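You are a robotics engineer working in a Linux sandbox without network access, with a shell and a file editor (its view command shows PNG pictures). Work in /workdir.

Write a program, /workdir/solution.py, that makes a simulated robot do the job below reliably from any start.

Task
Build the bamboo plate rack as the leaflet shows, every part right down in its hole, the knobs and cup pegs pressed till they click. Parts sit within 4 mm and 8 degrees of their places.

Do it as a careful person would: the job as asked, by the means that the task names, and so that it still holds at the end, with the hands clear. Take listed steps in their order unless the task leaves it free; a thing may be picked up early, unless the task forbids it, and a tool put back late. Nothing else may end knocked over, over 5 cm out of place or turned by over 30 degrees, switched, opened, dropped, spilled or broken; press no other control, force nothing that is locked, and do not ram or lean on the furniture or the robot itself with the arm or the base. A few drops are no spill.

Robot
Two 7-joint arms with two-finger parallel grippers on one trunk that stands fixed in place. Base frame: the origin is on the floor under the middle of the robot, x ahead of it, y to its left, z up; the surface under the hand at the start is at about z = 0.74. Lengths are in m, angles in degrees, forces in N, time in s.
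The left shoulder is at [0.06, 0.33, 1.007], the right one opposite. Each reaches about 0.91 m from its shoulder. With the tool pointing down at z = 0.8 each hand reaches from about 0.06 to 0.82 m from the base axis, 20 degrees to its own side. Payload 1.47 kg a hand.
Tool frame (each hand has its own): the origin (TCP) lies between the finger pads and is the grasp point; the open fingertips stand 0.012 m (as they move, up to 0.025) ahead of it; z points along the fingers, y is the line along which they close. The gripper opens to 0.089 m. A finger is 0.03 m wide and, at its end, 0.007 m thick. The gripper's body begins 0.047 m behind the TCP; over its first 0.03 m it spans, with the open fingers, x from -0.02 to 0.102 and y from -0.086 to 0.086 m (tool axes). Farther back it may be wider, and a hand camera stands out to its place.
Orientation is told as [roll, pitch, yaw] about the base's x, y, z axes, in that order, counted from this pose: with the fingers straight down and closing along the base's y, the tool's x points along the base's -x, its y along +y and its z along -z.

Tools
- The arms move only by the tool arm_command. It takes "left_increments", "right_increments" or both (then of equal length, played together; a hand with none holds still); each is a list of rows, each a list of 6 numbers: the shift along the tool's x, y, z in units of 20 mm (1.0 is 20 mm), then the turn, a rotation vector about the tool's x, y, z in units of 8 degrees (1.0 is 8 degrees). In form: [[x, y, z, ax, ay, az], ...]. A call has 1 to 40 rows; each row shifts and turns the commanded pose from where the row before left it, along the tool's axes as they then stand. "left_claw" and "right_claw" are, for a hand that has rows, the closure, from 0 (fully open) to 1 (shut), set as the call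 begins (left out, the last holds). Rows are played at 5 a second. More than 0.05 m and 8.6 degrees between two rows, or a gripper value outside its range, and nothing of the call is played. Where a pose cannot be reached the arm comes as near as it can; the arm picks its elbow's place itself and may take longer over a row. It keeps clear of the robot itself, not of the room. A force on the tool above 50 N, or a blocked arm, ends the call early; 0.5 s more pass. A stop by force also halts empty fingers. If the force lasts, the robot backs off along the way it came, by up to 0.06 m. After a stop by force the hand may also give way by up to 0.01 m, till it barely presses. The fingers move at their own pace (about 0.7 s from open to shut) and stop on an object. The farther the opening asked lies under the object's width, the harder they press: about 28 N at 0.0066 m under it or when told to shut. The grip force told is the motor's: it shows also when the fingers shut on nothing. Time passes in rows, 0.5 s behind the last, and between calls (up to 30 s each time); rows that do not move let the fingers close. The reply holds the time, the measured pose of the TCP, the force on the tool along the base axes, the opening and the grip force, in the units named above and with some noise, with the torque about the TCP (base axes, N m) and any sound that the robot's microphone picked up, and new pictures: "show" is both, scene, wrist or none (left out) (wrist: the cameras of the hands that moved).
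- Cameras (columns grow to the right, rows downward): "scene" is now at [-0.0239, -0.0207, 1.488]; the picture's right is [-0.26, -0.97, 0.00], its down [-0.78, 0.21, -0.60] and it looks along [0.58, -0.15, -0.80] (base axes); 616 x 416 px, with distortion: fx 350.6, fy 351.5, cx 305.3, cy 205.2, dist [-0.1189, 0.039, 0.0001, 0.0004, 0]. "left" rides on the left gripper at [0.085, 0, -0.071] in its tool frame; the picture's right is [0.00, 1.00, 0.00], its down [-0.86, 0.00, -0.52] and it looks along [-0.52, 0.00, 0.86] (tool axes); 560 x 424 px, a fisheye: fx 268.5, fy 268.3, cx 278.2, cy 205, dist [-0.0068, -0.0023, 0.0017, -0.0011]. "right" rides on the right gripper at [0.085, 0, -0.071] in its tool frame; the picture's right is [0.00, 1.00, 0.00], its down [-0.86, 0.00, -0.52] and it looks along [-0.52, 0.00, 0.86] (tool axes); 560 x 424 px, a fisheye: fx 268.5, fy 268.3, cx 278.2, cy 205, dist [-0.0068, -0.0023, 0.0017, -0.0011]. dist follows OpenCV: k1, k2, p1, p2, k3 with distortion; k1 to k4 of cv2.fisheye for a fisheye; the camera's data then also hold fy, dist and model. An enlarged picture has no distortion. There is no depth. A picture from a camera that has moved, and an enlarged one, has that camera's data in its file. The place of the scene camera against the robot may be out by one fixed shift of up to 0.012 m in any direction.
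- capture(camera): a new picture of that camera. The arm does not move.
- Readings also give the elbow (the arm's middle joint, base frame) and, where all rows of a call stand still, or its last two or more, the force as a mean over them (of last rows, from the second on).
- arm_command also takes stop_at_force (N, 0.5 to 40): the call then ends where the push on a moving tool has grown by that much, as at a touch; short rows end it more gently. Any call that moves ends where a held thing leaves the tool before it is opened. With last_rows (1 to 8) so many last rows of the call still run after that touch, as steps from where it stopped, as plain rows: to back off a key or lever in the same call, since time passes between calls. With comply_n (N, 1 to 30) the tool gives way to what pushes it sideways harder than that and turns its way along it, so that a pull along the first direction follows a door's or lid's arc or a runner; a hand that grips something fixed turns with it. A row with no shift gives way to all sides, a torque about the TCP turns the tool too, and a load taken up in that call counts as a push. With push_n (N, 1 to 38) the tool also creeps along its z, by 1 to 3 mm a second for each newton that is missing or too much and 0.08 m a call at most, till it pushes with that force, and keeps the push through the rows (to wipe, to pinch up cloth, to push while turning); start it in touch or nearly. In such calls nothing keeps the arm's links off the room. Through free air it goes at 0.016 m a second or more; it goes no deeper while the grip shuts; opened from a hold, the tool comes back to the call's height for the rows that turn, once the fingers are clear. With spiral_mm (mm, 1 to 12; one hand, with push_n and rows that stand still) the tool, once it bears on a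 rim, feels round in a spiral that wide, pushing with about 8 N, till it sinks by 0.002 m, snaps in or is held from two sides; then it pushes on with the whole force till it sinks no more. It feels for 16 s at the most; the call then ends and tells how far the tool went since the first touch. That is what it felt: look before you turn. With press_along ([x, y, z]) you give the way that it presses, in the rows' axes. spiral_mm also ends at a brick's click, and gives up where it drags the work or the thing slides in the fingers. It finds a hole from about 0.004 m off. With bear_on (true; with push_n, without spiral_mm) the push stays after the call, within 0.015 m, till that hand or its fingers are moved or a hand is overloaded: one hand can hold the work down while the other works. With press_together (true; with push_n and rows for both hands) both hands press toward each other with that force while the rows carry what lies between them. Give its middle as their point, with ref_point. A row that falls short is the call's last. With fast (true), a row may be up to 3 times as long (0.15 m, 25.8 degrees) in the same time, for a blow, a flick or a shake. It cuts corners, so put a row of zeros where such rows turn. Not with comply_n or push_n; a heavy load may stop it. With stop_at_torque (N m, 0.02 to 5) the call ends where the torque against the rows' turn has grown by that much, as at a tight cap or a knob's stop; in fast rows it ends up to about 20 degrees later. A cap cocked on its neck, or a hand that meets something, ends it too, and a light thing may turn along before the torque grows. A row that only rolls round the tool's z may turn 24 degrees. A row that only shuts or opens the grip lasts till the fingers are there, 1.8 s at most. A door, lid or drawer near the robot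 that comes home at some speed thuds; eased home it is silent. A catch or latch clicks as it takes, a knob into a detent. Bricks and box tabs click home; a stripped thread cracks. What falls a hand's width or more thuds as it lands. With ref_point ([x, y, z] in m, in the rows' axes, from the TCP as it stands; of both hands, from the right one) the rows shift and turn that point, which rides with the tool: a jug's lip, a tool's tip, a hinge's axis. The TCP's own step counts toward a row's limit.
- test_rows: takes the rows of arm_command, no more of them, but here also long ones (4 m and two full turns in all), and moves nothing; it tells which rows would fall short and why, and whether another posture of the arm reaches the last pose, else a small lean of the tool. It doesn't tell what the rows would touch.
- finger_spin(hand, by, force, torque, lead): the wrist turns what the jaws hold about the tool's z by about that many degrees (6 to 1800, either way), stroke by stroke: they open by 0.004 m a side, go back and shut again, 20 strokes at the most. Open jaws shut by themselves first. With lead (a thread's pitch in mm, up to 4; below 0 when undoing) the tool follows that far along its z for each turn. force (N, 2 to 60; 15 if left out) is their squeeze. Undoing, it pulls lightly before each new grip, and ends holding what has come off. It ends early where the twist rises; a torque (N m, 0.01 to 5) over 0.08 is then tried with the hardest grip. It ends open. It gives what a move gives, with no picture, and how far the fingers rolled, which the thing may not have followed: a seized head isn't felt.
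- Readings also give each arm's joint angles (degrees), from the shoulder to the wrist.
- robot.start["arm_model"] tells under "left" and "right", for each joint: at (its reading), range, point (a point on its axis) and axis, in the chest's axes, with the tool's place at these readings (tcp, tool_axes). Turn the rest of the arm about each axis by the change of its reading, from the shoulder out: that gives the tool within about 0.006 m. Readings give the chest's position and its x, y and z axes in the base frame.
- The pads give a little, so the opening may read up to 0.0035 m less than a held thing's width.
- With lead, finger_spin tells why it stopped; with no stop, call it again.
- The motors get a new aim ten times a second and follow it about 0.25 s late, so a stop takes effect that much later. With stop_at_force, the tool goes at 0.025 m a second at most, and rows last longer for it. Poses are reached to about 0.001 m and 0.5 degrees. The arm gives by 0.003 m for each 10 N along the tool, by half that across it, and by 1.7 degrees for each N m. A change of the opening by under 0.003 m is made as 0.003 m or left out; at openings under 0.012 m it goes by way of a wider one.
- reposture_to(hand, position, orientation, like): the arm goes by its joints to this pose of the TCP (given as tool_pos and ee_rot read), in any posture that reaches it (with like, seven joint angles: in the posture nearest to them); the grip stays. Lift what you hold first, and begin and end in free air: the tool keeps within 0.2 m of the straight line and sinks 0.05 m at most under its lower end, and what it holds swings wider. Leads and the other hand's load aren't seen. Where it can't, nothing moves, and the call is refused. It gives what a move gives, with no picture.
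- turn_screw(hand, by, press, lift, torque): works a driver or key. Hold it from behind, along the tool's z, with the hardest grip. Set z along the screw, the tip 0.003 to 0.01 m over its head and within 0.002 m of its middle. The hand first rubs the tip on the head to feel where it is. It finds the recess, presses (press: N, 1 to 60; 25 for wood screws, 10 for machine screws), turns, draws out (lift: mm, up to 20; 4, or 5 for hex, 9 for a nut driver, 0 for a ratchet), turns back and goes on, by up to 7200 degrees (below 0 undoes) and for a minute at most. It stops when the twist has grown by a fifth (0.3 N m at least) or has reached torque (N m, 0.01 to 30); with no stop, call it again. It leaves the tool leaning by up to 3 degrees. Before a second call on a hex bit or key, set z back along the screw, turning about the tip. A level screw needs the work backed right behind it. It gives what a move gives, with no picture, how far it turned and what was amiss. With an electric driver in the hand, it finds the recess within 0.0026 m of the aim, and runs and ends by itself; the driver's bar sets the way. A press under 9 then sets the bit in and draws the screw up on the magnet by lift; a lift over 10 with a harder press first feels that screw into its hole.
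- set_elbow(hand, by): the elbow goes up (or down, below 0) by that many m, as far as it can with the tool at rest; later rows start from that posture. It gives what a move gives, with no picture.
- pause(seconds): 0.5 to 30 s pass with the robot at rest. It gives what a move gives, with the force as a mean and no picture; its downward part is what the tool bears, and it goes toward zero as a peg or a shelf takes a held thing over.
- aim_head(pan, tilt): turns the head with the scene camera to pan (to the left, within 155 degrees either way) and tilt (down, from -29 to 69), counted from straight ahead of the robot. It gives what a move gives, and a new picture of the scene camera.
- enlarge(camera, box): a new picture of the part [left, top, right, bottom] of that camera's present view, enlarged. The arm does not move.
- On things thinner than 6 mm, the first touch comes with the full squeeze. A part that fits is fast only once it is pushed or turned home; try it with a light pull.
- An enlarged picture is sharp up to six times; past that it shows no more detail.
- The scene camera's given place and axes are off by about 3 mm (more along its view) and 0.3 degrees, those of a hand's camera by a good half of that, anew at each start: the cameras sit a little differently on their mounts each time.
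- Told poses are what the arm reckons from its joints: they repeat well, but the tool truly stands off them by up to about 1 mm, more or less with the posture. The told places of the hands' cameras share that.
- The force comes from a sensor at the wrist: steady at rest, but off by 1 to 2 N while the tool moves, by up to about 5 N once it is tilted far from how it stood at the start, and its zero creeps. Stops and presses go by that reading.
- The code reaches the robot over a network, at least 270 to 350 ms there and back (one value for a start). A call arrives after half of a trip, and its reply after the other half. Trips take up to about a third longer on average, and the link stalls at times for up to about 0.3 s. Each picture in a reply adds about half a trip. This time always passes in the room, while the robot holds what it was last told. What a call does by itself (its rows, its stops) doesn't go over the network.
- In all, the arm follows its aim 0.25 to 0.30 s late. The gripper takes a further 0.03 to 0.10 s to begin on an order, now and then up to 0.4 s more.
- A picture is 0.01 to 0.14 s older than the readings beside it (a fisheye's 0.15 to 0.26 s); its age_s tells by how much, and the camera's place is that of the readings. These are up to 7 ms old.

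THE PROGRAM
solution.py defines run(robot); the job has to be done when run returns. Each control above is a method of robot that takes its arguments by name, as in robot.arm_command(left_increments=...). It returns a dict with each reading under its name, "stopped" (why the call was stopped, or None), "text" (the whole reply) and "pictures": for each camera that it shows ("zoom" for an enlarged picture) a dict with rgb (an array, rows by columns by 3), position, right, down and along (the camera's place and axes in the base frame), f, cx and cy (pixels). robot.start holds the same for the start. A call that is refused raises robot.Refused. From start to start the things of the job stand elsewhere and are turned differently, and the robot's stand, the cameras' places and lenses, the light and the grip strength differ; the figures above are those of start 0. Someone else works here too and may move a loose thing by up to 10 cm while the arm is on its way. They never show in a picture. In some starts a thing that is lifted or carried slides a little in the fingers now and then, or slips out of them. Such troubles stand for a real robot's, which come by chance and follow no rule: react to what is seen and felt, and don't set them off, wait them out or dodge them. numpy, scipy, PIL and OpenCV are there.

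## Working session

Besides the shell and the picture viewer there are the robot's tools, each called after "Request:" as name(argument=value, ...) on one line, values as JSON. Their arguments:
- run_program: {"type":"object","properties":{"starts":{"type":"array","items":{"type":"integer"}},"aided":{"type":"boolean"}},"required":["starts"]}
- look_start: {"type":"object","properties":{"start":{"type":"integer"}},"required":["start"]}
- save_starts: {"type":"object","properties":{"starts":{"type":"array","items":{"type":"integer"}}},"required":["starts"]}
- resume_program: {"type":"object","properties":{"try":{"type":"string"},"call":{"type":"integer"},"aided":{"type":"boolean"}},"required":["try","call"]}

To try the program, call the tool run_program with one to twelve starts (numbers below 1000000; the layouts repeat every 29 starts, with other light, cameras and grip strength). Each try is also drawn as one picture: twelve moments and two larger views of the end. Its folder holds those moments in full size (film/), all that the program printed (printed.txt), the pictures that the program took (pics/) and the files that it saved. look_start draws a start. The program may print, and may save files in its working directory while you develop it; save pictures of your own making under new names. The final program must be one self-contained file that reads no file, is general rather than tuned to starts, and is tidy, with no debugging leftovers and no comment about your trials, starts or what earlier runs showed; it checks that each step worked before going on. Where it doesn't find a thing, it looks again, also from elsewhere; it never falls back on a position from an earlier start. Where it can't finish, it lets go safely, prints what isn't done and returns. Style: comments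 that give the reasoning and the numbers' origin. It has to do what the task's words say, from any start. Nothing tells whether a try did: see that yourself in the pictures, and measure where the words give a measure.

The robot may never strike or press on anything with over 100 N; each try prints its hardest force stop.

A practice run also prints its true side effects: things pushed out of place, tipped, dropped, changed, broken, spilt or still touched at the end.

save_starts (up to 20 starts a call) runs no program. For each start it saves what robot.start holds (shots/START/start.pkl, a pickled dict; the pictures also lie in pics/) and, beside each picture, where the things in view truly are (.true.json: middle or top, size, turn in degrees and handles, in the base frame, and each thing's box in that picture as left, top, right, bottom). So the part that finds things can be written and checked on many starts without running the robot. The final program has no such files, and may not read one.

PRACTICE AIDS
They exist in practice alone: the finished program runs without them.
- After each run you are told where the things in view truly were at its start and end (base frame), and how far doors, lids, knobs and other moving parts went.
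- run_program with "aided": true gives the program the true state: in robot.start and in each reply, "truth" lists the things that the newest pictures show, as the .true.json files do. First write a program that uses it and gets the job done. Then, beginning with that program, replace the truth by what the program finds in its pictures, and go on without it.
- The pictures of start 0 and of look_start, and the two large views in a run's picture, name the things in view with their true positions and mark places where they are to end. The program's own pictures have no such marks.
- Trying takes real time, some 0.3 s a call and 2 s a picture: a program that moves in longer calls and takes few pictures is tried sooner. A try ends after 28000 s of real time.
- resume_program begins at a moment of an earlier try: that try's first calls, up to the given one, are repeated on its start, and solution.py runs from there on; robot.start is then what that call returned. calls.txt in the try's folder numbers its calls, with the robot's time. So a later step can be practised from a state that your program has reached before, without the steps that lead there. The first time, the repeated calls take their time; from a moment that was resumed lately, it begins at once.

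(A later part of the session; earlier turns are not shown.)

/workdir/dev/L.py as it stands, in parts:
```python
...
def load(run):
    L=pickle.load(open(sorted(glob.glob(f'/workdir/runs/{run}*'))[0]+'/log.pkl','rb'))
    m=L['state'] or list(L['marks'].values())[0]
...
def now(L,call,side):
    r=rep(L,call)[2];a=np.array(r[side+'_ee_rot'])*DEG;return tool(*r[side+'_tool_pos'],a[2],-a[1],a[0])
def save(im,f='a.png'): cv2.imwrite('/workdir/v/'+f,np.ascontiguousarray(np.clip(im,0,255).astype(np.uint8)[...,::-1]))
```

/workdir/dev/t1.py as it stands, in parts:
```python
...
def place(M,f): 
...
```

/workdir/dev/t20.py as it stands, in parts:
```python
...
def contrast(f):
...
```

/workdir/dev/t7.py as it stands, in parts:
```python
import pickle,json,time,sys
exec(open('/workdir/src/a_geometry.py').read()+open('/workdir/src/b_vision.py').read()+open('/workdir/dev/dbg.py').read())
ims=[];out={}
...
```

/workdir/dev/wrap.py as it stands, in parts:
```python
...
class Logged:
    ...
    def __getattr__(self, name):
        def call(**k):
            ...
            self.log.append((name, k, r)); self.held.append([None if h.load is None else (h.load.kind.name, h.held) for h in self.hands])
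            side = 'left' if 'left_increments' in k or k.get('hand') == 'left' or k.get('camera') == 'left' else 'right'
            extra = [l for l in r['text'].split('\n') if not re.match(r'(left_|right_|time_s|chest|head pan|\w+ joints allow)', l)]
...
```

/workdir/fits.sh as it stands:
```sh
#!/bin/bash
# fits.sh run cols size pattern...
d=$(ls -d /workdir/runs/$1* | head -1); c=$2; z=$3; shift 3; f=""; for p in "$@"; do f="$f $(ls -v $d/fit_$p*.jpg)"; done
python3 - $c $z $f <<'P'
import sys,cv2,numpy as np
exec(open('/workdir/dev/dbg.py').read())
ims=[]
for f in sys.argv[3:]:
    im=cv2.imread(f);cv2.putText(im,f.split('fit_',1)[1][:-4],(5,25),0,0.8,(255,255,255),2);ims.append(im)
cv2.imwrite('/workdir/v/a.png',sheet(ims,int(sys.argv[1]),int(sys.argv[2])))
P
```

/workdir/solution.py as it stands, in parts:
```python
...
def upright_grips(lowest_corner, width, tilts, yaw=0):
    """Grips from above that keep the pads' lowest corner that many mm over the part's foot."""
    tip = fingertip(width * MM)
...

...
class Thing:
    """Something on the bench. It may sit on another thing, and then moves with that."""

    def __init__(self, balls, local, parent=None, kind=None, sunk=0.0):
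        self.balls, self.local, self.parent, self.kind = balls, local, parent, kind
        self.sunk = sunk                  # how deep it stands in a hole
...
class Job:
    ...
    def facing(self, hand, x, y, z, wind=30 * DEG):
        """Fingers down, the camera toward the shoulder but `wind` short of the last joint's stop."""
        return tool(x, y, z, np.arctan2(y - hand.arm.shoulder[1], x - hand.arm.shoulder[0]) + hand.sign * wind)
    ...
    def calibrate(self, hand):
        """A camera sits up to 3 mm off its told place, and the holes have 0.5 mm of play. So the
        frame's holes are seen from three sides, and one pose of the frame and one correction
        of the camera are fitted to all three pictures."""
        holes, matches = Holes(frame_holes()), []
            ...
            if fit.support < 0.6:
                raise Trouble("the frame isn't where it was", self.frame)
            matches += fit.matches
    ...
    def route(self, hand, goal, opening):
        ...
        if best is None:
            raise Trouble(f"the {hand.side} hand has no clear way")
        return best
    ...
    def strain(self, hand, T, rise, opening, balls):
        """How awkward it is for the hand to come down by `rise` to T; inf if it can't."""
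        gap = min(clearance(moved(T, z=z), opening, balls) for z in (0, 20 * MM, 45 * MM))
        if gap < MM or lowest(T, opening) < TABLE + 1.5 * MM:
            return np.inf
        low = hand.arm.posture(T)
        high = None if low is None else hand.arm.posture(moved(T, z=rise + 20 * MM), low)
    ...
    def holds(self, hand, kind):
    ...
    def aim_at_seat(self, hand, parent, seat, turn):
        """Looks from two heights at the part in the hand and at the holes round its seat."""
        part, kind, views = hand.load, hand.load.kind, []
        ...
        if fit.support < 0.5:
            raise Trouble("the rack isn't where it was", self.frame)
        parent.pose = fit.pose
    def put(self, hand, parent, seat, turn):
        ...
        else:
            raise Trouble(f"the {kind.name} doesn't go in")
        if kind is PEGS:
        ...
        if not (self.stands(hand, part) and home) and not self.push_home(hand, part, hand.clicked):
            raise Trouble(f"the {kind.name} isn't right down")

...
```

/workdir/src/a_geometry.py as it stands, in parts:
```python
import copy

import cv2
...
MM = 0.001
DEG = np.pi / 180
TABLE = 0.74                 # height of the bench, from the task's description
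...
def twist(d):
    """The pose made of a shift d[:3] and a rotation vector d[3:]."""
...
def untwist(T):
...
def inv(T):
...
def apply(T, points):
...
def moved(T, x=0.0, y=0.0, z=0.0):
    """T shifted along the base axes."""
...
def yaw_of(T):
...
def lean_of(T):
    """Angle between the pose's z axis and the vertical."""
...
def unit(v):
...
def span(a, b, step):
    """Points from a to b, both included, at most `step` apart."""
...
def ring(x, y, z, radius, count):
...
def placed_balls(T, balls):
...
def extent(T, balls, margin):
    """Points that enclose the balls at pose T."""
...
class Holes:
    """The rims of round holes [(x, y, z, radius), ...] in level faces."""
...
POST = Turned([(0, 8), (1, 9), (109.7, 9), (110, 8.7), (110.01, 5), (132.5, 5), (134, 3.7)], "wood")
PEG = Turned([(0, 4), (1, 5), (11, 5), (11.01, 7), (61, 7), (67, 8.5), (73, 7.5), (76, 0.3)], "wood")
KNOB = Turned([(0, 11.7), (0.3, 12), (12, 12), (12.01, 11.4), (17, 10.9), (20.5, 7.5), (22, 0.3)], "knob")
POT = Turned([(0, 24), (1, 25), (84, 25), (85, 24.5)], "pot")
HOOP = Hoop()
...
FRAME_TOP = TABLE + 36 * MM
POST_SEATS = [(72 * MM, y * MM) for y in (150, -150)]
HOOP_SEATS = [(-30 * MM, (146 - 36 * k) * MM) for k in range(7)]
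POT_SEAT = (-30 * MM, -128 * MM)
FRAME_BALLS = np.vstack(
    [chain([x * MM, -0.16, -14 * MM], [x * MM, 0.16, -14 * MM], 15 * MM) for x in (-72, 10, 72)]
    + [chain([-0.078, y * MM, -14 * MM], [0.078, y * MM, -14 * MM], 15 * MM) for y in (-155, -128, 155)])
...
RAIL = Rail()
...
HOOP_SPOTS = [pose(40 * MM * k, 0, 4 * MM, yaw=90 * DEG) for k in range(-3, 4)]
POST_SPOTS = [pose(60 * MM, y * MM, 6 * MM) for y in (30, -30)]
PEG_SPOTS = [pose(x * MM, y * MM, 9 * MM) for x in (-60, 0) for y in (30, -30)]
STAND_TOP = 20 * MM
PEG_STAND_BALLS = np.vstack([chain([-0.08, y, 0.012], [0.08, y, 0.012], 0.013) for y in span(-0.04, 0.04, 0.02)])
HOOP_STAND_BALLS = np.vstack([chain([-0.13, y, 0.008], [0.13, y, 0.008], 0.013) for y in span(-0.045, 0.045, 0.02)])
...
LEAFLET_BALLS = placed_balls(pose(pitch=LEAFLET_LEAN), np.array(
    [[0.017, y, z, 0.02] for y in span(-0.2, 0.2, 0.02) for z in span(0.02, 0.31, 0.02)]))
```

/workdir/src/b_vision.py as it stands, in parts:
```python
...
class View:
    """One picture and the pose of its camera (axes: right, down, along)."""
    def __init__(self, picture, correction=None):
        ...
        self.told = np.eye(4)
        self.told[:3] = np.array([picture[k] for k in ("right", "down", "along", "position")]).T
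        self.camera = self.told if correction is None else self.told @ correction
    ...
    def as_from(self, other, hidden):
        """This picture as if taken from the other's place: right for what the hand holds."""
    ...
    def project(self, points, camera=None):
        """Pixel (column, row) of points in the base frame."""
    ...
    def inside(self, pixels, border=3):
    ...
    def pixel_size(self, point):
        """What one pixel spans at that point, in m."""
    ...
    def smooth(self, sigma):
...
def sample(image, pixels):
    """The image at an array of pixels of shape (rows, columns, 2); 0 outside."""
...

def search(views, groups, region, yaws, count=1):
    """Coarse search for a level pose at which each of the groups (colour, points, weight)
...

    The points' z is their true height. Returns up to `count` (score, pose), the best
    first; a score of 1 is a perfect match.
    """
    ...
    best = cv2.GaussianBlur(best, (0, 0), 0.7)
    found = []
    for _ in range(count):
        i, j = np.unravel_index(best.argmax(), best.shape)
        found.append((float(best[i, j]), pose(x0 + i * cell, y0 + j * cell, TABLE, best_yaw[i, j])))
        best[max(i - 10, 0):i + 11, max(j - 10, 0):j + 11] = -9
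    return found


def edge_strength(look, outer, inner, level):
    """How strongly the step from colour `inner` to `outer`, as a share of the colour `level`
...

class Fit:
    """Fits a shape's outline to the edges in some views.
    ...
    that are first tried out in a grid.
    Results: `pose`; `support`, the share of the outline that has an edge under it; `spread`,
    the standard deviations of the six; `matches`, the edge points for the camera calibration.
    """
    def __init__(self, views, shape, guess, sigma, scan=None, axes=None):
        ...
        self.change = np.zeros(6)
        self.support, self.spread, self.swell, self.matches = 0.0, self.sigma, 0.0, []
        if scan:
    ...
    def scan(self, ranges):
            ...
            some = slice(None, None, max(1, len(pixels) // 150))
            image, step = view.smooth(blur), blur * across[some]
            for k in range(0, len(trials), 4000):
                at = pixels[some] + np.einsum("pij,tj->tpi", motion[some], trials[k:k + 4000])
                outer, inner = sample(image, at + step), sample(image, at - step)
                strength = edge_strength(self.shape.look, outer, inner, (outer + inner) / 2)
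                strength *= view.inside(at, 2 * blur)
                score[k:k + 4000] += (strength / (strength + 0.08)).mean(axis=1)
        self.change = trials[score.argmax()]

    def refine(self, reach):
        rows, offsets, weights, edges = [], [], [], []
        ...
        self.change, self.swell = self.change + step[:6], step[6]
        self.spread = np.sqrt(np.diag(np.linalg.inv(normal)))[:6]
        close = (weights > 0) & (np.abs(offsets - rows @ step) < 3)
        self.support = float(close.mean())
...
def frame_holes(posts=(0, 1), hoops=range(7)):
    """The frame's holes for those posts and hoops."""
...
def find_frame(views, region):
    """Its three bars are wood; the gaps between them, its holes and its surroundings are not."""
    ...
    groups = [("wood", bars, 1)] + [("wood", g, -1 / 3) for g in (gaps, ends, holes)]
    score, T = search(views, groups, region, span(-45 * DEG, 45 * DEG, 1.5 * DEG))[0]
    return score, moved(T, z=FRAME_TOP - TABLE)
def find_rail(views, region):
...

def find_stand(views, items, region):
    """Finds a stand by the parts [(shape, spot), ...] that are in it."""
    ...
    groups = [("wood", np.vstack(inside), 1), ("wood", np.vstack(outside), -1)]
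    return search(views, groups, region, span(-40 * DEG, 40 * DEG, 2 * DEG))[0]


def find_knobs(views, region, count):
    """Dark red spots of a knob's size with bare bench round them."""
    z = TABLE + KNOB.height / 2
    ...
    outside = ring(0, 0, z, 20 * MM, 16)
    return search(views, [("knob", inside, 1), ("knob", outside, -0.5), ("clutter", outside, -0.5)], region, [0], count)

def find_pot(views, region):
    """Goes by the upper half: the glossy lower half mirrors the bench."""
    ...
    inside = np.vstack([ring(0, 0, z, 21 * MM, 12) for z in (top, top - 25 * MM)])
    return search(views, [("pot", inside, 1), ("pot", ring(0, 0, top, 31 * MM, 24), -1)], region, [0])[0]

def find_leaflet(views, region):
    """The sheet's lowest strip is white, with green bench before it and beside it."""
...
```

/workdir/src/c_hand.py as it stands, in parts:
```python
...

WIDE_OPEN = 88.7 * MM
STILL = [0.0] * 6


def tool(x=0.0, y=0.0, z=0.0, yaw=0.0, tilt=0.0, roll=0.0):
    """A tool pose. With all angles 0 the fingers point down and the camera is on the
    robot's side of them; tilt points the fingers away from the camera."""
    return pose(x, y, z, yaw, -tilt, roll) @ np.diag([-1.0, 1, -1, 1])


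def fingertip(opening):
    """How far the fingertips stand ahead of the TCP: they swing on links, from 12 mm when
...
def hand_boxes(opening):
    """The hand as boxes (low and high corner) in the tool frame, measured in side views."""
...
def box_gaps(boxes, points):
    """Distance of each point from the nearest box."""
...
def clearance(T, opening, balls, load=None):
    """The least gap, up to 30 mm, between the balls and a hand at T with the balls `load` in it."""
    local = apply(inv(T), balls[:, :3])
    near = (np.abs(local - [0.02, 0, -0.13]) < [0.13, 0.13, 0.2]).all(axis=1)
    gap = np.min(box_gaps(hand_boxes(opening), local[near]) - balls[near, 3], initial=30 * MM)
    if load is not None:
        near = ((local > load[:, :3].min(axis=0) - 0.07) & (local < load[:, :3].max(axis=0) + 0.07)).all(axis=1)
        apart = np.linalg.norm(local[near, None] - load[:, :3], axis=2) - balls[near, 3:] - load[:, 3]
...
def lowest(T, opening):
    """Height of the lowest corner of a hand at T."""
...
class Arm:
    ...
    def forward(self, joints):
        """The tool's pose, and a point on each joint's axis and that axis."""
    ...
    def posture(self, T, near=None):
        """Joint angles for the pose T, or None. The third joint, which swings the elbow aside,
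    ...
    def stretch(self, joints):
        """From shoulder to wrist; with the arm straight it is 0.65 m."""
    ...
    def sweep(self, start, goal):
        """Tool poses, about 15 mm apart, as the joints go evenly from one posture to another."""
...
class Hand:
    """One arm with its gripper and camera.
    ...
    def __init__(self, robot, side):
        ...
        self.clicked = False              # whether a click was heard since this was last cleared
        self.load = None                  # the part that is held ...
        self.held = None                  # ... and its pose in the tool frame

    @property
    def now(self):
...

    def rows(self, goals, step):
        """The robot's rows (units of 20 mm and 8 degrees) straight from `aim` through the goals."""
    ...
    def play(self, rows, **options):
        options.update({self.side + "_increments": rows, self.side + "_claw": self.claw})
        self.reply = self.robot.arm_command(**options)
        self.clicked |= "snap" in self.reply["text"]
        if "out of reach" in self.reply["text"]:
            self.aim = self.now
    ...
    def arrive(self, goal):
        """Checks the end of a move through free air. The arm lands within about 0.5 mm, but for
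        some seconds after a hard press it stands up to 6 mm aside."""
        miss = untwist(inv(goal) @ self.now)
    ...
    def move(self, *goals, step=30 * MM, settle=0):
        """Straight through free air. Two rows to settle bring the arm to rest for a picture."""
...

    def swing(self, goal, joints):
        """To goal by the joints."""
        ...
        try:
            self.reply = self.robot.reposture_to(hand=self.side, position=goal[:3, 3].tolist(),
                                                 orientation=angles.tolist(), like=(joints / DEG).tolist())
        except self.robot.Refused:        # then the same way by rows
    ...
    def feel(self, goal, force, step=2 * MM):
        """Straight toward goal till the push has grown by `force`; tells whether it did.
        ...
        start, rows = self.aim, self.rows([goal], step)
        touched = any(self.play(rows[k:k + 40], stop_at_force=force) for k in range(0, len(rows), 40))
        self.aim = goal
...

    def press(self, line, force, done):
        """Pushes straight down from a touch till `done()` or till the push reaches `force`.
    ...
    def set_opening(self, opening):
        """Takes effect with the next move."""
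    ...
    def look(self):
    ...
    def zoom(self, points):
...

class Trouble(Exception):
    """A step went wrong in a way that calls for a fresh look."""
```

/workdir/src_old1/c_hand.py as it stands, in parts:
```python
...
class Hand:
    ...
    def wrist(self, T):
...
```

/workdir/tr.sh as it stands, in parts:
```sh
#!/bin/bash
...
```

View /workdir/v/a.png

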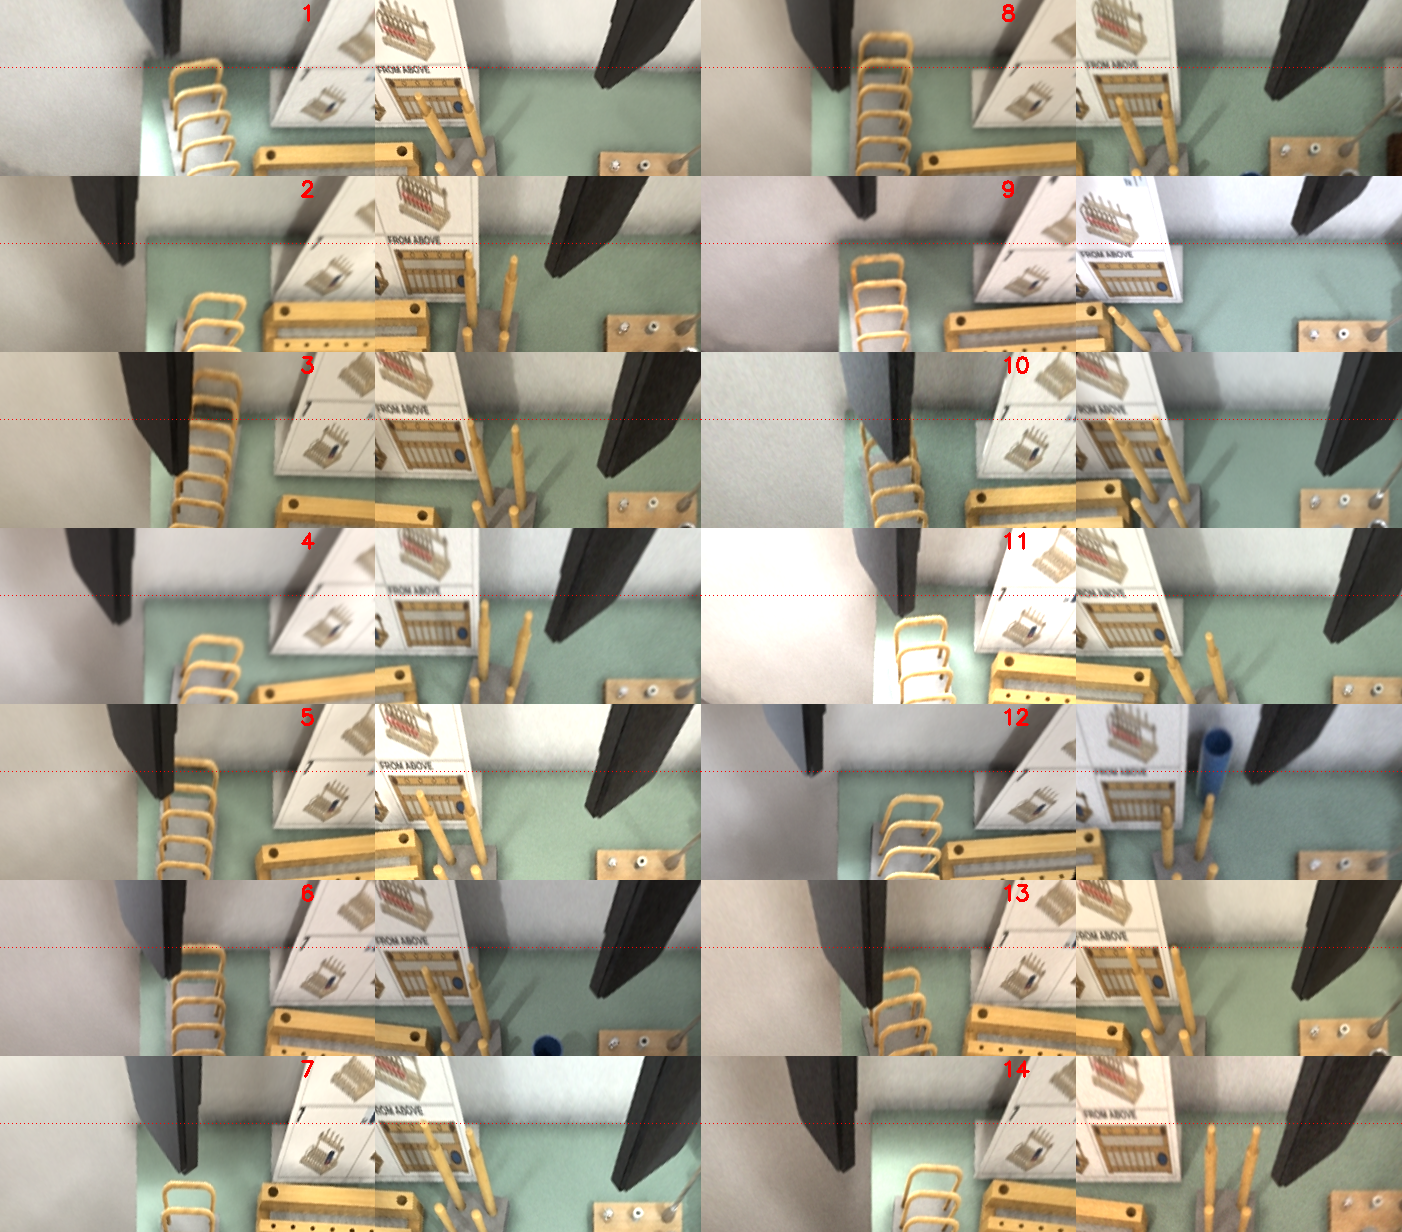

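```bash
cd /workdir && cat > dev/t22.py <<'P'
exec(open('/workdir/dev/L.py').read())
S=pickle.load(open('/workdir/dev/surveys.pkl','rb'))
def err(T,v,name):
    d=[np.linalg.norm(np.array(t['centre'][:2])-T[:2,3]) for t in v['truth'] if t['name']==name]
    return min(d)/MM if d else -1
for s,v in sorted(S.items()):
    V=[View(p) for p in v['pics']];left,right=V[:2],V[2:];mid=[V[1],V[3]];o=[];t0=time.time()
    sc,F=find_frame(mid,BENCH);o.append('frame %.2f/%d'%(sc,err(F,v,'plate rack frame')))
    sc,T=find_leaflet(mid,F[:2,3:]+[[0.09,0.26],[-0.2,0.1]]);o.append('leaf %.2f'%sc)
    sc,T=find_rail(mid,BENCH);o.append('rail %.2f/%d'%(sc,err(T,v,'cup rail')))
    sc,T=find_stand(left,[(HOOP,p) for p in HOOP_SPOTS],BENCH);o.append('hs %.2f/%d'%(sc,err(T,v,'plate hoop')))
    sc,T=find_stand(right,[(POST,p) for p in POST_SPOTS]+[(PEG,p) for p in PEG_SPOTS],BENCH);o.append('ps %.2f/%d'%(sc,err(T@POST_SPOTS[0],v,'rack post')))
    for W in (right,V):
        o.append('| kn '+' '.join('%.2f/%d'%(sc,err(T,v,'post knob')) for sc,T in find_knobs(W,BENCH,3)))
        sc,T=find_pot(W,BENCH);o.append('pot %.2f/%d'%(sc,err(T,v,'spoon pot')))
    print(s,' '.join(o),'%.0fs'%(time.time()-t0))
P
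python3 dev/t22.py
```

```text
1 frame 0.81/0 leaf 0.54 rail 0.86/2 hs 0.57/1 ps 0.70/6 | kn 0.72/3 0.53/3 0.29/447 pot 0.73/2 | kn 0.59/1 0.47/2 0.22/397 pot 0.68/2 5s
2 frame 0.74/2 leaf 0.60 rail 0.87/2 hs 0.59/2 ps 0.64/3 | kn 0.84/1 0.76/2 0.23/487 pot 0.65/4 | kn 0.71/1 0.66/2 0.10/233 pot 0.60/2 5s
3 frame 0.74/2 leaf 0.64 rail 0.86/2 hs 0.38/4 ps 0.68/2 | kn 0.69/3 0.62/3 0.30/436 pot 0.77/3 | kn 0.69/4 0.59/3 0.14/384 pot 0.70/3 5s
4 frame 0.71/4 leaf 0.53 rail 0.83/4 hs 0.59/2 ps 0.66/2 | kn 0.74/4 0.71/2 0.02/422 pot 0.75/4 | kn 0.70/2 0.63/2 0.00/388 pot 0.67/3 5s
5 frame 0.81/3 leaf 0.61 rail 0.91/1 hs 0.48/3 ps 0.68/3 | kn 0.72/2 0.64/1 0.28/451 pot 0.74/2 | kn 0.67/2 0.62/2 0.25/421 pot 0.67/2 5s
6 frame 0.79/4 leaf 0.61 rail 0.87/2 hs 0.52/3 ps 0.69/5 | kn 0.53/2 0.46/5 0.25/403 pot 0.71/3 | kn 0.56/3 0.49/3 0.14/359 pot 0.68/3 5s
7 frame 0.76/0 leaf 0.56 rail 0.94/0 hs 0.54/1 ps 0.65/1 | kn 0.61/0 0.58/1 0.18/465 pot 0.75/1 | kn 0.64/0 0.58/1 0.17/301 pot 0.70/1 5s
8 frame 0.70/2 leaf 0.55 rail 0.81/3 hs 0.48/2 ps 0.70/2 | kn 0.67/2 0.54/4 0.15/330 pot 0.67/5 | kn 0.62/2 0.52/2 0.15/330 pot 0.58/5 5s
9 frame 0.77/1 leaf 0.48 rail 0.89/3 hs 0.55/1 ps 0.83/1 | kn 0.50/2 0.43/1 0.26/606 pot 0.78/1 | kn 0.51/4 0.43/0 0.07/328 pot 0.79/1 5s
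10 frame 0.71/5 leaf 0.59 rail 0.79/2 hs 0.38/3 ps 0.63/4 | kn 0.47/2 0.47/3 0.14/469 pot 0.80/2 | kn 0.50/4 0.48/4 0.03/630 pot 0.70/2 5s
11 frame 0.76/1 leaf 0.57 rail 0.82/1 hs 0.60/3 ps 0.72/1 | kn 0.66/1 0.45/3 0.16/272 pot 0.83/2 | kn 0.56/1 0.48/2 0.16/272 pot 0.74/0 5s
12 frame 0.72/2 leaf 0.43 rail 0.78/1 hs 0.56/1 ps 0.72/6 | kn 0.55/1 0.42/2 0.00/226 pot 0.39/50 | kn 0.46/3 0.36/2 0.00/360 pot 0.26/2 5s
13 frame 0.72/4 leaf 0.45 rail 0.85/3 hs 0.50/4 ps 0.62/2 | kn 0.78/1 0.76/2 0.30/496 pot 0.71/2 | kn 0.68/1 0.65/4 0.14/291 pot 0.65/2 5s
14 frame 0.72/2 leaf 0.57 rail 0.82/1 hs 0.53/3 ps 0.68/7 | kn 0.78/5 0.77/5 0.06/404 pot 0.69/2 | kn 0.66/3 0.64/3 0.03/339 pot 0.64/0 5s
```

```bash
cd /workdir && ls runs/017_start1/fit_4[2-4]*; ./fits.sh 017_start1 3 520 42 43 44
```

```text
runs/017_start1/fit_422_90_sight.jpg
runs/017_start1/fit_432_91_fit_in_hand.jpg
runs/017_start1/fit_432_92_fit_in_hand.jpg
runs/017_start1/fit_432_93_aim_at_seat.jpg
runs/017_start1/fit_437_94_stands.jpgls: cannot access '/workdir/runs/017_start1/fit_44*.jpg': No such file or directory
```

View /workdir/v/a.png

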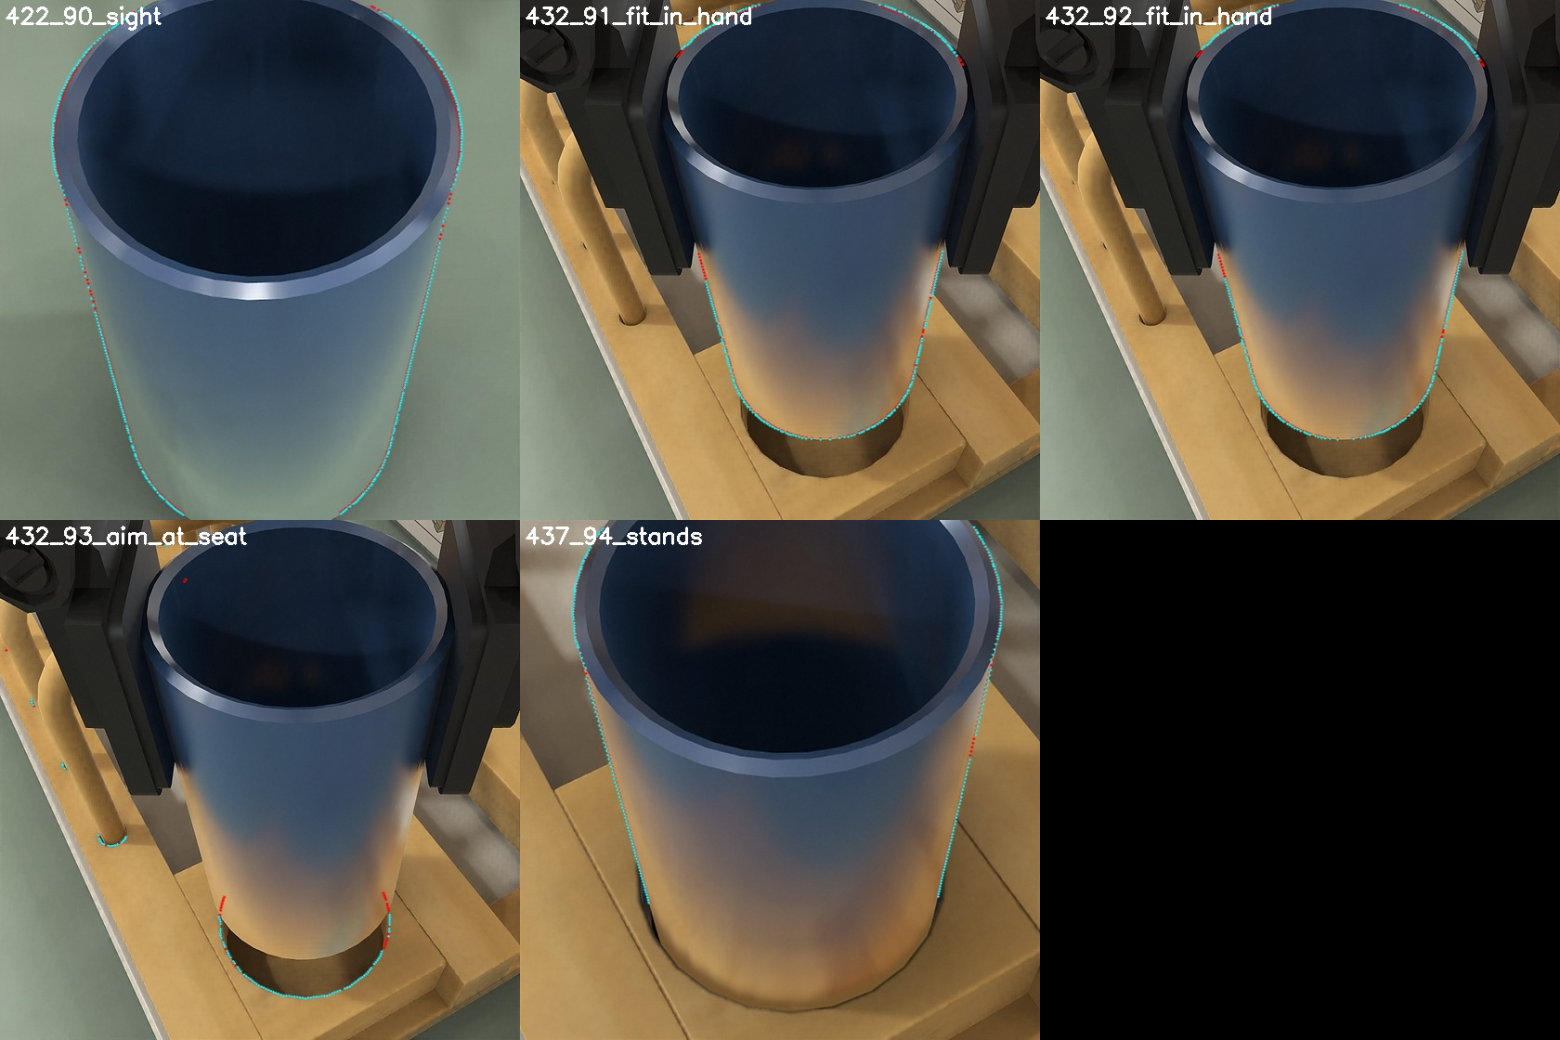

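```bash
cd /workdir && for s in 14 11; do n=$(grep -n "piral_mm" runs/017_start$s/trace.txt | cut -d: -f1); ./tr.sh 017_start$s $((n-2)) $((n+9)) 120; echo; done; python3 - <<'P'
import re,glob,numpy as np
# knob touch: tool z at the touch against the hover 8 mm over the rim
for d in sorted(glob.glob('/workdir/runs/017*')):
  o=[]
  for t in open(d+'/trace.txt').read().split('==== step ')[1:]:
    Ls=[l for l in t.split('\n') if ' t=' in l]
    for a,b in zip(Ls,Ls[1:]):
        if "'at_force': 9" in b:
            z=[eval(re.search(r'\[.*?\]',x).group(0))[2] for x in (a,b)];k=t.split(' call')[0].split()[-1]
            o.append('%s%.1f'%(k[:2],(z[1]-z[0])*1e3+8+dict(post=18,rail=24,knob=8,peg=11,hoop=16,pot=16)[k]))
  print(d[-7:],' '.join(o))
P
```

```text
      miss [0.12 -0.33 -0.85 | -0.04 0.02 0.23]
405 t=751.9 l n=20 [0.5485,0.0173,0.8789] [13.3,1.1,173.2] F [-0.1,0.8,0.0] w 0.0077 26.2 at_force: 9,c1.0 STOP 10 (left
406 t=770.5 l n=2 [0.5478,0.0175,0.8598] [13.5,1.5,173.8] F [-2.7,1.1,8.2] w 0.0077 25.8 push_n: 10,piral_mm: 4,ss_along
407 t=772.6 l n=3 [0.5476,0.0174,0.8599] [13.5,1.6,173.8] F [0.2,0.4,-0.1] w 0.0185 0.0 c0.8 
408 t=774.7 l n=6 [0.5474,0.0186,0.889] [13.0,0.5,173.3] F [0.0,0.3,0.3] w 0.0185 0.0 c0.8 
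      miss [-1.25 -2.13 4.76 | 0.27 -0.54 0.00]
409 enlarge camera: left,box: [168,101,356,289] 
    fit_409_88_stands wood [0.02 -0.55 -0.57 | 0.11 0.14 0.11] sp [0.60 0.21 0.48 | 0.12 0.36 0.09] sup 0.92 sw -0.06 n=
410 t=776.5 l n=1 [0.5478,0.0189,0.9071] [13.0,0.6,173.4] F [-0.1,0.5,0.0] w 0.0185 0.1 c0.8 
      miss [-0.90 -2.67 5.55 | 0.27 -0.42 -0.07]
411 t=780.8 l n=0 [0.5487,0.0143,0.9145] [0.2,0.1,-6.9] F [0.1,0.9,0.4] w 0.0185 0.0  
412 t=782.7 l n=3 [0.5488,0.0143,0.9146] [0.2,0.0,-6.8] F [0.2,0.8,0.2] w 0.0 19.3 c1.0 

      miss [-0.33 0.79 0.13 | 0.05 0.04 0.19]
415 t=797.7 l n=20 [0.5159,0.0971,0.8793] [15.0,1.7,176.8] F [0.5,-0.6,1.1] w 0.0079 21.7 at_force: 9,c1.0 STOP 10 (left
416 t=803.2 l n=2 [0.5132,0.0966,0.8625] [15.0,1.7,177.0] F [0.3,-0.2,1.4] w 0.0076 22.2 push_n: 10,piral_mm: 4,ss_along
417 t=804.9 l n=3 [0.5132,0.0966,0.8625] [15.0,1.7,177.0] F [0.2,-0.1,0.6] w 0.0185 0.1 c0.8 
418 t=807.0 l n=6 [0.5147,0.0979,0.895] [15.0,1.7,177.0] F [0.2,-0.8,0.9] w 0.0185 0.2 c0.8 
419 enlarge camera: left,box: [162,102,348,288] 
    fit_419_93_stands wood [0.10 0.28 -0.60 | 0.07 0.18 0.05] sp [0.56 0.25 0.47 | 0.15 0.34 0.09] sup 0.83 sw -0.06 n=1
420 t=808.7 l n=1 [0.5154,0.098,0.9134] [15.0,1.7,177.0] F [0.5,-0.5,0.7] w 0.0185 0.2 c0.8 
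421 t=812.8 l n=0 [0.5257,0.0926,0.9164] [-0.1,-7.8,-3.5] F [0.4,-0.4,0.2] w 0.0185 0.1  
422 t=814.5 l n=3 [0.5258,0.0926,0.9164] [-0.1,-7.8,-3.5] F [0.4,-0.5,0.2] w 0.0 17.4 c1.0 
423 t=816.0 l n=3 [0.5258,0.0926,0.9164] [-0.1,-7.8,-3.5] F [0.3,-0.5,0.2] w 0.0 17.9 c1.0 
424 t=821.3 l n=22 [0.5257,0.0925,0.8778] [-0.1,-7.8,-3.5] F [0.3,-0.7,1.4] w 0.0 18.0 at_force: 4,c1.0 STOP 22 (left ha

_start1 po-0.0 po-0.7 ra0.8 kn1.2 kn1.1 pe4.8 pe5.4 pe4.5 pe4.0 ho-0.5 ho-0.8 ho14.0 ho-0.8 ho-1.7 ho0.5 ho-0.4 ho-0.3 po0.1
start10 po16.3 po0.2 po1.2 ra-0.0 kn1.4 kn1.2 pe4.7 pe4.2 pe4.3 pe3.7 ho-0.3 ho-0.1 ho-0.9 ho13.6 ho-0.5 ho-0.3 ho-1.0 ho-0.8 po-0.1
start11 po-0.2 po0.0 ra-0.5 kn2.3 kn2.7 pe4.7 pe5.3 pe5.2 pe4.2 ho-0.4 ho-0.3 ho-0.0 ho14.5 ho-0.8 ho-0.8 ho13.8 ho14.4 ho12.7 ho14.5 ho-0.7 po0.7
start12 po0.7 po0.3 ra-0.3 kn0.3 kn6.0 kn-0.1 pe4.0 pe4.3 pe4.7 pe5.5 ho-0.6 ho-0.1 ho-0.5 ho-0.3 ho-0.0 ho0.6 ho-0.3
start13 po0.2 po-0.4 ra-0.4 kn0.9 kn1.2 pe4.7 pe4.6 pe4.6 pe4.7 ho-0.6 ho-1.2 ho-0.0 ho-0.6 ho-0.2 ho0.3 ho-0.2 po0.8
start14 po0.2 po-0.7 ra0.5 kn1.0 kn0.7 pe4.3 pe3.8 pe4.6 pe4.7 ho15.4 ho1.1 ho-0.7 ho-0.4 ho0.4 ho0.6 ho14.3 ho14.0 ho12.6
_start2 po0.5 po0.9 ra-0.1 kn1.1 kn7.0 kn2.0 pe4.3 pe3.8 pe3.7 pe4.8 ho-0.7 ho-0.7 ho-0.1 ho0.1 ho-0.4 ho-0.6 ho-0.3 po0.4
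_start3 po0.6 po0.7 ra-0.5 kn-0.2 kn-1.6 pe5.2 pe4.7 pe5.5 pe5.8 ho-1.1 ho-1.0 ho-1.4 ho-2.7
_start5 po17.5 po1.3 po-0.6 ra-0.6 kn0.9 kn0.6 pe4.0 pe3.8 pe4.6 pe5.5 ho-0.5 ho-0.7 ho-0.3 ho8.6
_start7 po-0.2 po0.4 ra0.3 kn1.3 kn0.2
_start8 po-0.2 po-0.8 ra-0.5 kn0.4 kn-0.3 pe3.7 pe5.4 pe4.7 pe4.8 ho1.1 ho-0.4 ho-0.6 ho-0.2 ho15.0 ho0.5 ho14.1 ho13.8 ho14.5 ho14.3
_start9 po0.4 po0.6 ra0.1 kn1.1 kn1.6 pe4.4 pe6.6 pe5.1 pe5.4 ho-1.0 ho-5.0
```

```bash
cd /workdir && cat > dev/t23.py <<'P'
exec(open('/workdir/dev/L.py').read())
out=[]
for d in sorted(glob.glob('/workdir/runs/'+sys.argv[1]+'*')):
    L=pickle.load(open(d+'/log.pkl','rb'));aim={};hist=[]
    for i,(n,k,r) in enumerate(L['log']):
        if n=='reposture_to':
            a=np.array(k['orientation'])*DEG;aim[k['hand']]=tool(*k['position'],a[2],-a[1],a[0]);hist=[]
        elif n=='arm_command':
            s='left' if 'left_increments' in k else 'right'
            if aim.get(s) is None: continue
            T=aim[s];rows=k[s+'_increments']
            for row in rows: T=T@twist(np.array(row)*np.repeat([20*MM,8*DEG],3))
            H=L['held'][i][s=='right'];a=np.array(r[s+'_ee_rot'])*DEG;N=tool(*r[s+'_tool_pos'],a[2],-a[1],a[0])
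            if H: hist.append(((N@H[1])[:2,3]-(T@H[1])[:2,3])/MM)
            aim[s]=None if r['stopped'] or 'push_n' in k else T
            if k.get('stop_at_force')==9 and len(hist)>=4: out.append((H[0],s,np.array(hist[-4:])))
for kind in ('hoop','post','cup peg','knob'):
    A=np.array([o[2] for o in out if o[0]==kind])
    print(kind,len(A),'mean',np.round(A.mean(0),2).tolist(),'\n   sd',np.round(A.std(0),2).tolist())
    for j in (1,2): print('   corr of touch with',j,[round(np.corrcoef(A[:,j,c],A[:,3,c])[0,1],2) for c in (0,1)],'sd of diff',np.round((A[:,3]-A[:,j]).std(0),2))
    print('   corr 1-2',[round(np.corrcoef(A[:,1,c],A[:,2,c])[0,1],2) for c in (0,1)])
P
python3 dev/t23.py 017
```

```text
hoop 65 mean [[0.13, -0.01], [-0.11, 0.16], [0.02, -0.0], [0.2, -1.49]] 
   sd [[0.36, 0.37], [0.38, 0.33], [0.32, 0.46], [0.44, 0.63]]
   corr of touch with 1 [np.float64(0.28), np.float64(-0.1)] sd of diff [0.5  0.74]
   corr of touch with 2 [np.float64(0.3), np.float64(0.29)] sd of diff [0.46 0.66]
   corr 1-2 [np.float64(-0.18), np.float64(0.09)]
post 24 mean [[0.1, 0.07], [-0.12, 0.01], [-0.1, -0.0], [0.89, 0.5]] 
   sd [[0.31, 0.24], [0.24, 0.32], [0.31, 0.25], [0.37, 0.48]]
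   corr of touch with 1 [np.float64(-0.09), np.float64(-0.07)] sd of diff [0.46 0.6 ]
   corr of touch with 2 [np.float64(0.34), np.float64(0.02)] sd of diff [0.39 0.53]
   corr 1-2 [np.float64(-0.15), np.float64(0.01)]
cup peg 44 mean [[0.1, -0.11], [-0.11, -0.08], [-0.03, -0.03], [0.79, 0.18]] 
   sd [[0.28, 0.34], [0.3, 0.35], [0.27, 0.32], [0.35, 0.31]]
   corr of touch with 1 [np.float64(0.0), np.float64(0.14)] sd of diff [0.46 0.43]
   corr of touch with 2 [np.float64(-0.05), np.float64(0.16)] sd of diff [0.45 0.4 ]
   corr 1-2 [np.float64(0.14), np.float64(0.16)]
knob 24 mean [[-0.03, 0.01], [-0.06, -0.02], [-0.18, 0.02], [0.8, 0.31]] 
   sd [[0.27, 0.29], [0.25, 0.25], [0.24, 0.28], [0.44, 0.48]]
   corr of touch with 1 [np.float64(0.1), np.float64(-0.05)] sd of diff [0.49 0.55]
   corr of touch with 2 [np.float64(0.18), np.float64(0.05)] sd of diff [0.46 0.55]
   corr 1-2 [np.float64(0.22), np.float64(0.26)]
```

```bash
cd /workdir && cp -r src src_old3 && python3 - <<'P'
import re
def sub(f,a,b,n=1):
    s=open(f).read();assert s.count(a)>=1,(f,a);open(f,'w').write(s.replace(a,b,n))
A,B,C='src/a_geometry.py','src/b_vision.py','src/c_hand.py'
sub(A,'import copy\n','''"""Builds the bamboo plate rack: posts, cup rail, knobs, cup pegs, plate hoops and spoon pot.

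The hands' cameras first find every thing roughly by its colour and shape. For each part the
program then picks the hand and the grip that clear the other things best, measures the part
in an enlarged picture and takes it. Over the seat it measures the part in the fingers and the
holes below in the same pictures, so that the camera's own errors cancel, and feels the part in.
A part counts as done when touch, a picture and, for knobs and pegs, the click all say so.
"""

import copy
from collections import namedtuple
''')
sub(A,'''    [[0.017, y, z, 0.02] for y in span(-0.2, 0.2, 0.02) for z in span(0.02, 0.31, 0.02)]))''',
'''    [[0.017, y, z, 0.02] for y in span(-0.2, 0.2, 0.02) for z in span(0.02, 0.31, 0.02)]))
# Its base plate is 0.11 m deep, and the wall may begin right behind that.
WALL_BALLS = np.array([[0.11 + 0.1, y, z, 0.1] for y in span(-0.7, 0.6, 0.06) for z in span(0.03, 0.63, 0.06)])''')
# --- vision
sub(B,'''    Results: `pose`; `support`, the share of the outline that has an edge under it; `spread`,
    the standard deviations of the six; `matches`, the edge points for the camera calibration.''',
'''    Results: `pose`; `support`, the share of the outline that has an edge under it; `matches`,
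    the edge points for the camera calibration.''')
sub(B,'self.support, self.spread, self.swell, self.matches = 0.0, self.sigma, 0.0, []','self.support, self.swell, self.matches = 0.0, 0.0, []')
sub(B,'        self.spread = np.sqrt(np.diag(np.linalg.inv(normal)))[:6]\n','')
sub(B,'''    def refine(self, reach):''','''    def contrast(self, view):
        """From 0 to 1, how sharp the picture's edges are right under the fitted outline."""
        _, pixels, across, _ = self.outline(view)
        if not len(pixels):
            return 0.0
        size = view.pixel_size(self.pose[:3, 3])
        blur, at = max(1.0, 0.2 * MM / size), (pixels + across * self.swell / size)[None]
        return edge_score(self.shape.look, view.smooth(blur), at, blur * across).mean()

    def refine(self, reach):''')
sub(B,'''            image, step = view.smooth(blur), blur * across[some]
            for k in range(0, len(trials), 4000):
                at = pixels[some] + np.einsum("pij,tj->tpi", motion[some], trials[k:k + 4000])
                outer, inner = sample(image, at + step), sample(image, at - step)
                strength = edge_strength(self.shape.look, outer, inner, (outer + inner) / 2)
                strength *= view.inside(at, 2 * blur)
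                score[k:k + 4000] += (strength / (strength + 0.08)).mean(axis=1)
''','''            for k in range(0, len(trials), 4000):
                at = pixels[some] + np.einsum("pij,tj->tpi", motion[some], trials[k:k + 4000])
                edges = edge_score(self.shape.look, view.smooth(blur), at, blur * across[some])
                score[k:k + 4000] += (edges * view.inside(at, 2 * blur)).mean(axis=1)
''')
sub(B,'''class Fit:''','''def edge_score(look, image, pixels, step):
    """Edge strength from 0 to 1. It levels off, so that a faint edge all round (wood before
    wood, about 0.08) beats a strong one on a short stretch."""
    outer, inner = sample(image, pixels + step), sample(image, pixels - step)
    strength = edge_strength(look, outer, inner, (outer + inner) / 2)
    return strength / (strength + 0.08)


class Fit:''')
sub(B,'''def search(views, groups, region, yaws, count=1):''','''def search(views, groups, region, yaws, taken=()):''')
sub(B,'''    The points' z is their true height. Returns up to `count` (score, pose), the best
    first; a score of 1 is a perfect match.''','''    The points' z is their true height. Places within 20 mm of the poses `taken` are left out.
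    Returns (score, pose); a score of 1 is a perfect match.''')
sub(B,'''    found = []
    for _ in range(count):
        i, j = np.unravel_index(best.argmax(), best.shape)
        found.append((float(best[i, j]), pose(x0 + i * cell, y0 + j * cell, TABLE, best_yaw[i, j])))
        best[max(i - 10, 0):i + 11, max(j - 10, 0):j + 11] = -9
    return found
''','''    for T in taken:
        best[np.hypot(X - T[0, 3], Y - T[1, 3])[pad:-pad, pad:-pad] < 20 * MM] = -9
    i, j = np.unravel_index(best.argmax(), best.shape)
    return float(best[i, j]), pose(x0 + i * cell, y0 + j * cell, TABLE, best_yaw[i, j])
''')
s=open(B).read()
s=s.replace('1.5 * DEG))[0]','1.5 * DEG))').replace('2 * DEG))[0]','2 * DEG))').replace('region, [0])[0]','region, [0])')
s=s.replace('def find_stand(views, items, region):','def find_stand(views, region, items):')
s=s.replace('''def find_knobs(views, region, count):
    """Dark red spots of a knob's size with bare bench round them."""''','''def find_knob(views, region, taken):
    """A dark red spot of a knob's size with bare bench round it."""''')
s=s.replace('''    return search(views, [("knob", inside, 1), ("knob", outside, -0.5), ("clutter", outside, -0.5)], region, [0], count)''',
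'''    groups = [("knob", inside, 1), ("knob", outside, -0.5), ("clutter", outside, -0.5)]
    return search(views, groups, region, [0], taken)''')
open(B,'w').write(s)
# --- hand
sub(C,'''    near = (np.abs(local - [0.02, 0, -0.13]) < [0.13, 0.13, 0.2]).all(axis=1)''',
'''    near = (np.abs(local - [0.025, 0, -0.135]) < balls[:, 3:] + [0.12, 0.12, 0.195]).all(axis=1)''')
sub(C,'''        near = ((local > load[:, :3].min(axis=0) - 0.07) & (local < load[:, :3].max(axis=0) + 0.07)).all(axis=1)''',
'''        bounds = np.array([[load[:, :3].min(axis=0), load[:, :3].max(axis=0)]])
        near = box_gaps(bounds, local) < balls[:, 3] + load[:, 3].max() + 30 * MM''')
sub(C,'''class Trouble(Exception):
    """A step went wrong in a way that calls for a fresh look."""
''','')
sub(C,'''WIDE_OPEN = 88.7 * MM
STILL = [0.0] * 6
''','''WIDE_OPEN = 88.7 * MM
STILL = [0.0] * 6


class Trouble(Exception):
    """A step went wrong; `thing`, if given, has to be looked for again."""

    def __init__(self, text, thing=None):
        super().__init__(text)
        self.thing = thing
''')
sub(C,'''        self.load = None                  # the part that is held ...
        self.held = None                  # ... and its pose in the tool frame
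''','''        self.load = None                  # the part that is held,
        self.held = None                  # its pose in the tool frame,
        self.source = None                # the pose that it was taken from,
        self.width = None                 # and its width between the pads
''')
sub(C,'''    def rows(self, goals, step):''','''    def holds(self):
        """The opening may read up to 3.5 mm under a held thing's width."""
        return -4.5 * MM < self.opening - self.width < 3.5 * MM

    def note(self, reply):
        self.reply = reply
        self.clicked |= "snap" in reply["text"]
        if self.load is not None and not self.holds():
            part, self.load, self.aim = self.load, None, self.now
            raise Trouble(f"the {part.name} has slipped out of the fingers", part)

    def rows(self, goals, step):''')
sub(C,'''        self.reply = self.robot.arm_command(**options)
        self.clicked |= "snap" in self.reply["text"]
''','''        self.note(self.robot.arm_command(**options))
''')
sub(C,'''        """Checks the end of a move through free air. The arm lands within about 0.5 mm, but for
        some seconds after a hard press it stands up to 6 mm aside."""''','''        """Checks the end of a move. The arm lands within about 1 mm, but after a hard press its
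        aim may be up to 6 mm off the one that is tracked here."""''')
sub(C,'''            self.reply = self.robot.reposture_to(hand=self.side, position=goal[:3, 3].tolist(),
                                                 orientation=angles.tolist(), like=(joints / DEG).tolist())''',
'''            self.note(self.robot.reposture_to(hand=self.side, position=goal[:3, 3].tolist(),
                                              orientation=angles.tolist(), like=(joints / DEG).tolist()))''')
sub(C,'''    def swing(self, goal, joints):''','''    def land(self, goal):
        """Straight to rest at goal, in free air, where the reading shows what the aim truly is."""
        self.move(goal, settle=2)
        if np.linalg.norm((self.now - goal)[:3, 3]) > 1.5 * MM:
            self.aim = self.now
            self.move(goal, settle=2)

    def swing(self, goal, joints):''')
sub(C,'''    def press(self, line, force, done):''','''    def spiral(self, width):
        """From a touch on a rim, feels round for the hole and sinks into it."""
        self.play([STILL] * 2, push_n=9, spiral_mm=width / MM, press_along=(-self.aim[2, :3]).tolist())
        self.aim = self.now
        if not self.reply["stopped"]:     # it still pushes; a stop by force makes it ease off
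            self.feel(moved(self.aim, z=-20 * MM), 2)

    def press(self, line, force, done):''')
s=open(C).read().rstrip()+'\n';open(C,'w').write(s)
P
cat > src/d_job.py <<'P'


# ----------------------------------------------------------------------------
# The parts, and how each is taken
# ----------------------------------------------------------------------------

# pose: the tool in the part's frame; width: between the pads; cost: how much it is disliked
Grip = namedtuple("Grip", "pose width cost")
PLAY = 18 * MM               # the fingers come down this much wider than the part


def upright_grips(lowest_corner, width, tilts, yaw=0, y=0, cost=0):
    """Grips from above that keep the pads' lowest corner that many mm over the part's foot."""
    tip = fingertip(width * MM)
    return [Grip(tool(0, y * MM, lowest_corner * MM + tip * np.cos(t) + 16 * MM * abs(np.sin(t)), yaw * DEG, t),
                 width * MM, cost) for t in np.array(tilts) * DEG]


class Kind:
    """What is known of a kind of part; sizes in mm.

    turns: the turns about its z that leave it alike.  depth: how far it goes into its seat.
    hover: height of its foot over the seat's rim for the last look.  catch: how far over its
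    seat it stands once it is safely in its hole.  clicks: whether it has to be pressed home.
    outline: what is fitted in pictures.  spread: the opening with which the fingertips push on it.
    """

    def __init__(self, name, shape, grips, turns, depth, hover, catch, clicks=False, outline=None, spread=0):
        self.name, self.shape, self.outline, self.grips = name, shape, outline or shape, grips
        self.turns, self.clicks = [pose(yaw=a * DEG) for a in turns], clicks
        self.depth, self.hover, self.catch, self.spread = depth * MM, hover * MM, catch * MM, spread * MM
        # Tool poses for a push on its top; tilted fingers push with their lowest edge.
        yaw = yaw_of(grips[0].pose @ inv(tool()))
        self.pushes = [tool(yaw=yaw, tilt=t * DEG) @ pose(x=-15 * MM * np.sign(t), z=-fingertip(self.spread) - MM)
                       for t in (0, 8, 15, 22)]


ANY_TURN, HALF_TURNS = range(0, 360, 15), (0, 180)
TILTS = (0, 8, 15, 22, 30)   # a tilt adds reach, and keeps the wrist off the leaflet
POSTS = Kind("post", POST, upright_grips(74, 18, TILTS), ANY_TURN, 18, 20, 9)
RAILS = Kind("cup rail", RAIL, upright_grips(3, 26, (0, 8, 15, -8), yaw=90), HALF_TURNS, 24, 12, 12,
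             outline=Holes(RAIL.post_holes + RAIL.peg_holes))
# Knobs and pegs slide in as far as their snap, 2 mm and 5 mm over the seat.
KNOBS = Kind("knob", KNOB, upright_grips(2.5, 24, TILTS), ANY_TURN, 8, 25, 4.5, clicks=True)
PEGS = Kind("cup peg", PEG, upright_grips(20, 14, TILTS), ANY_TURN, 11, 18, 8, clicks=True)
# A hoop's round bar lies 9 mm behind the fingertips. The hand is rolled about the bar, or its
# camera would see the hoop edge-on.
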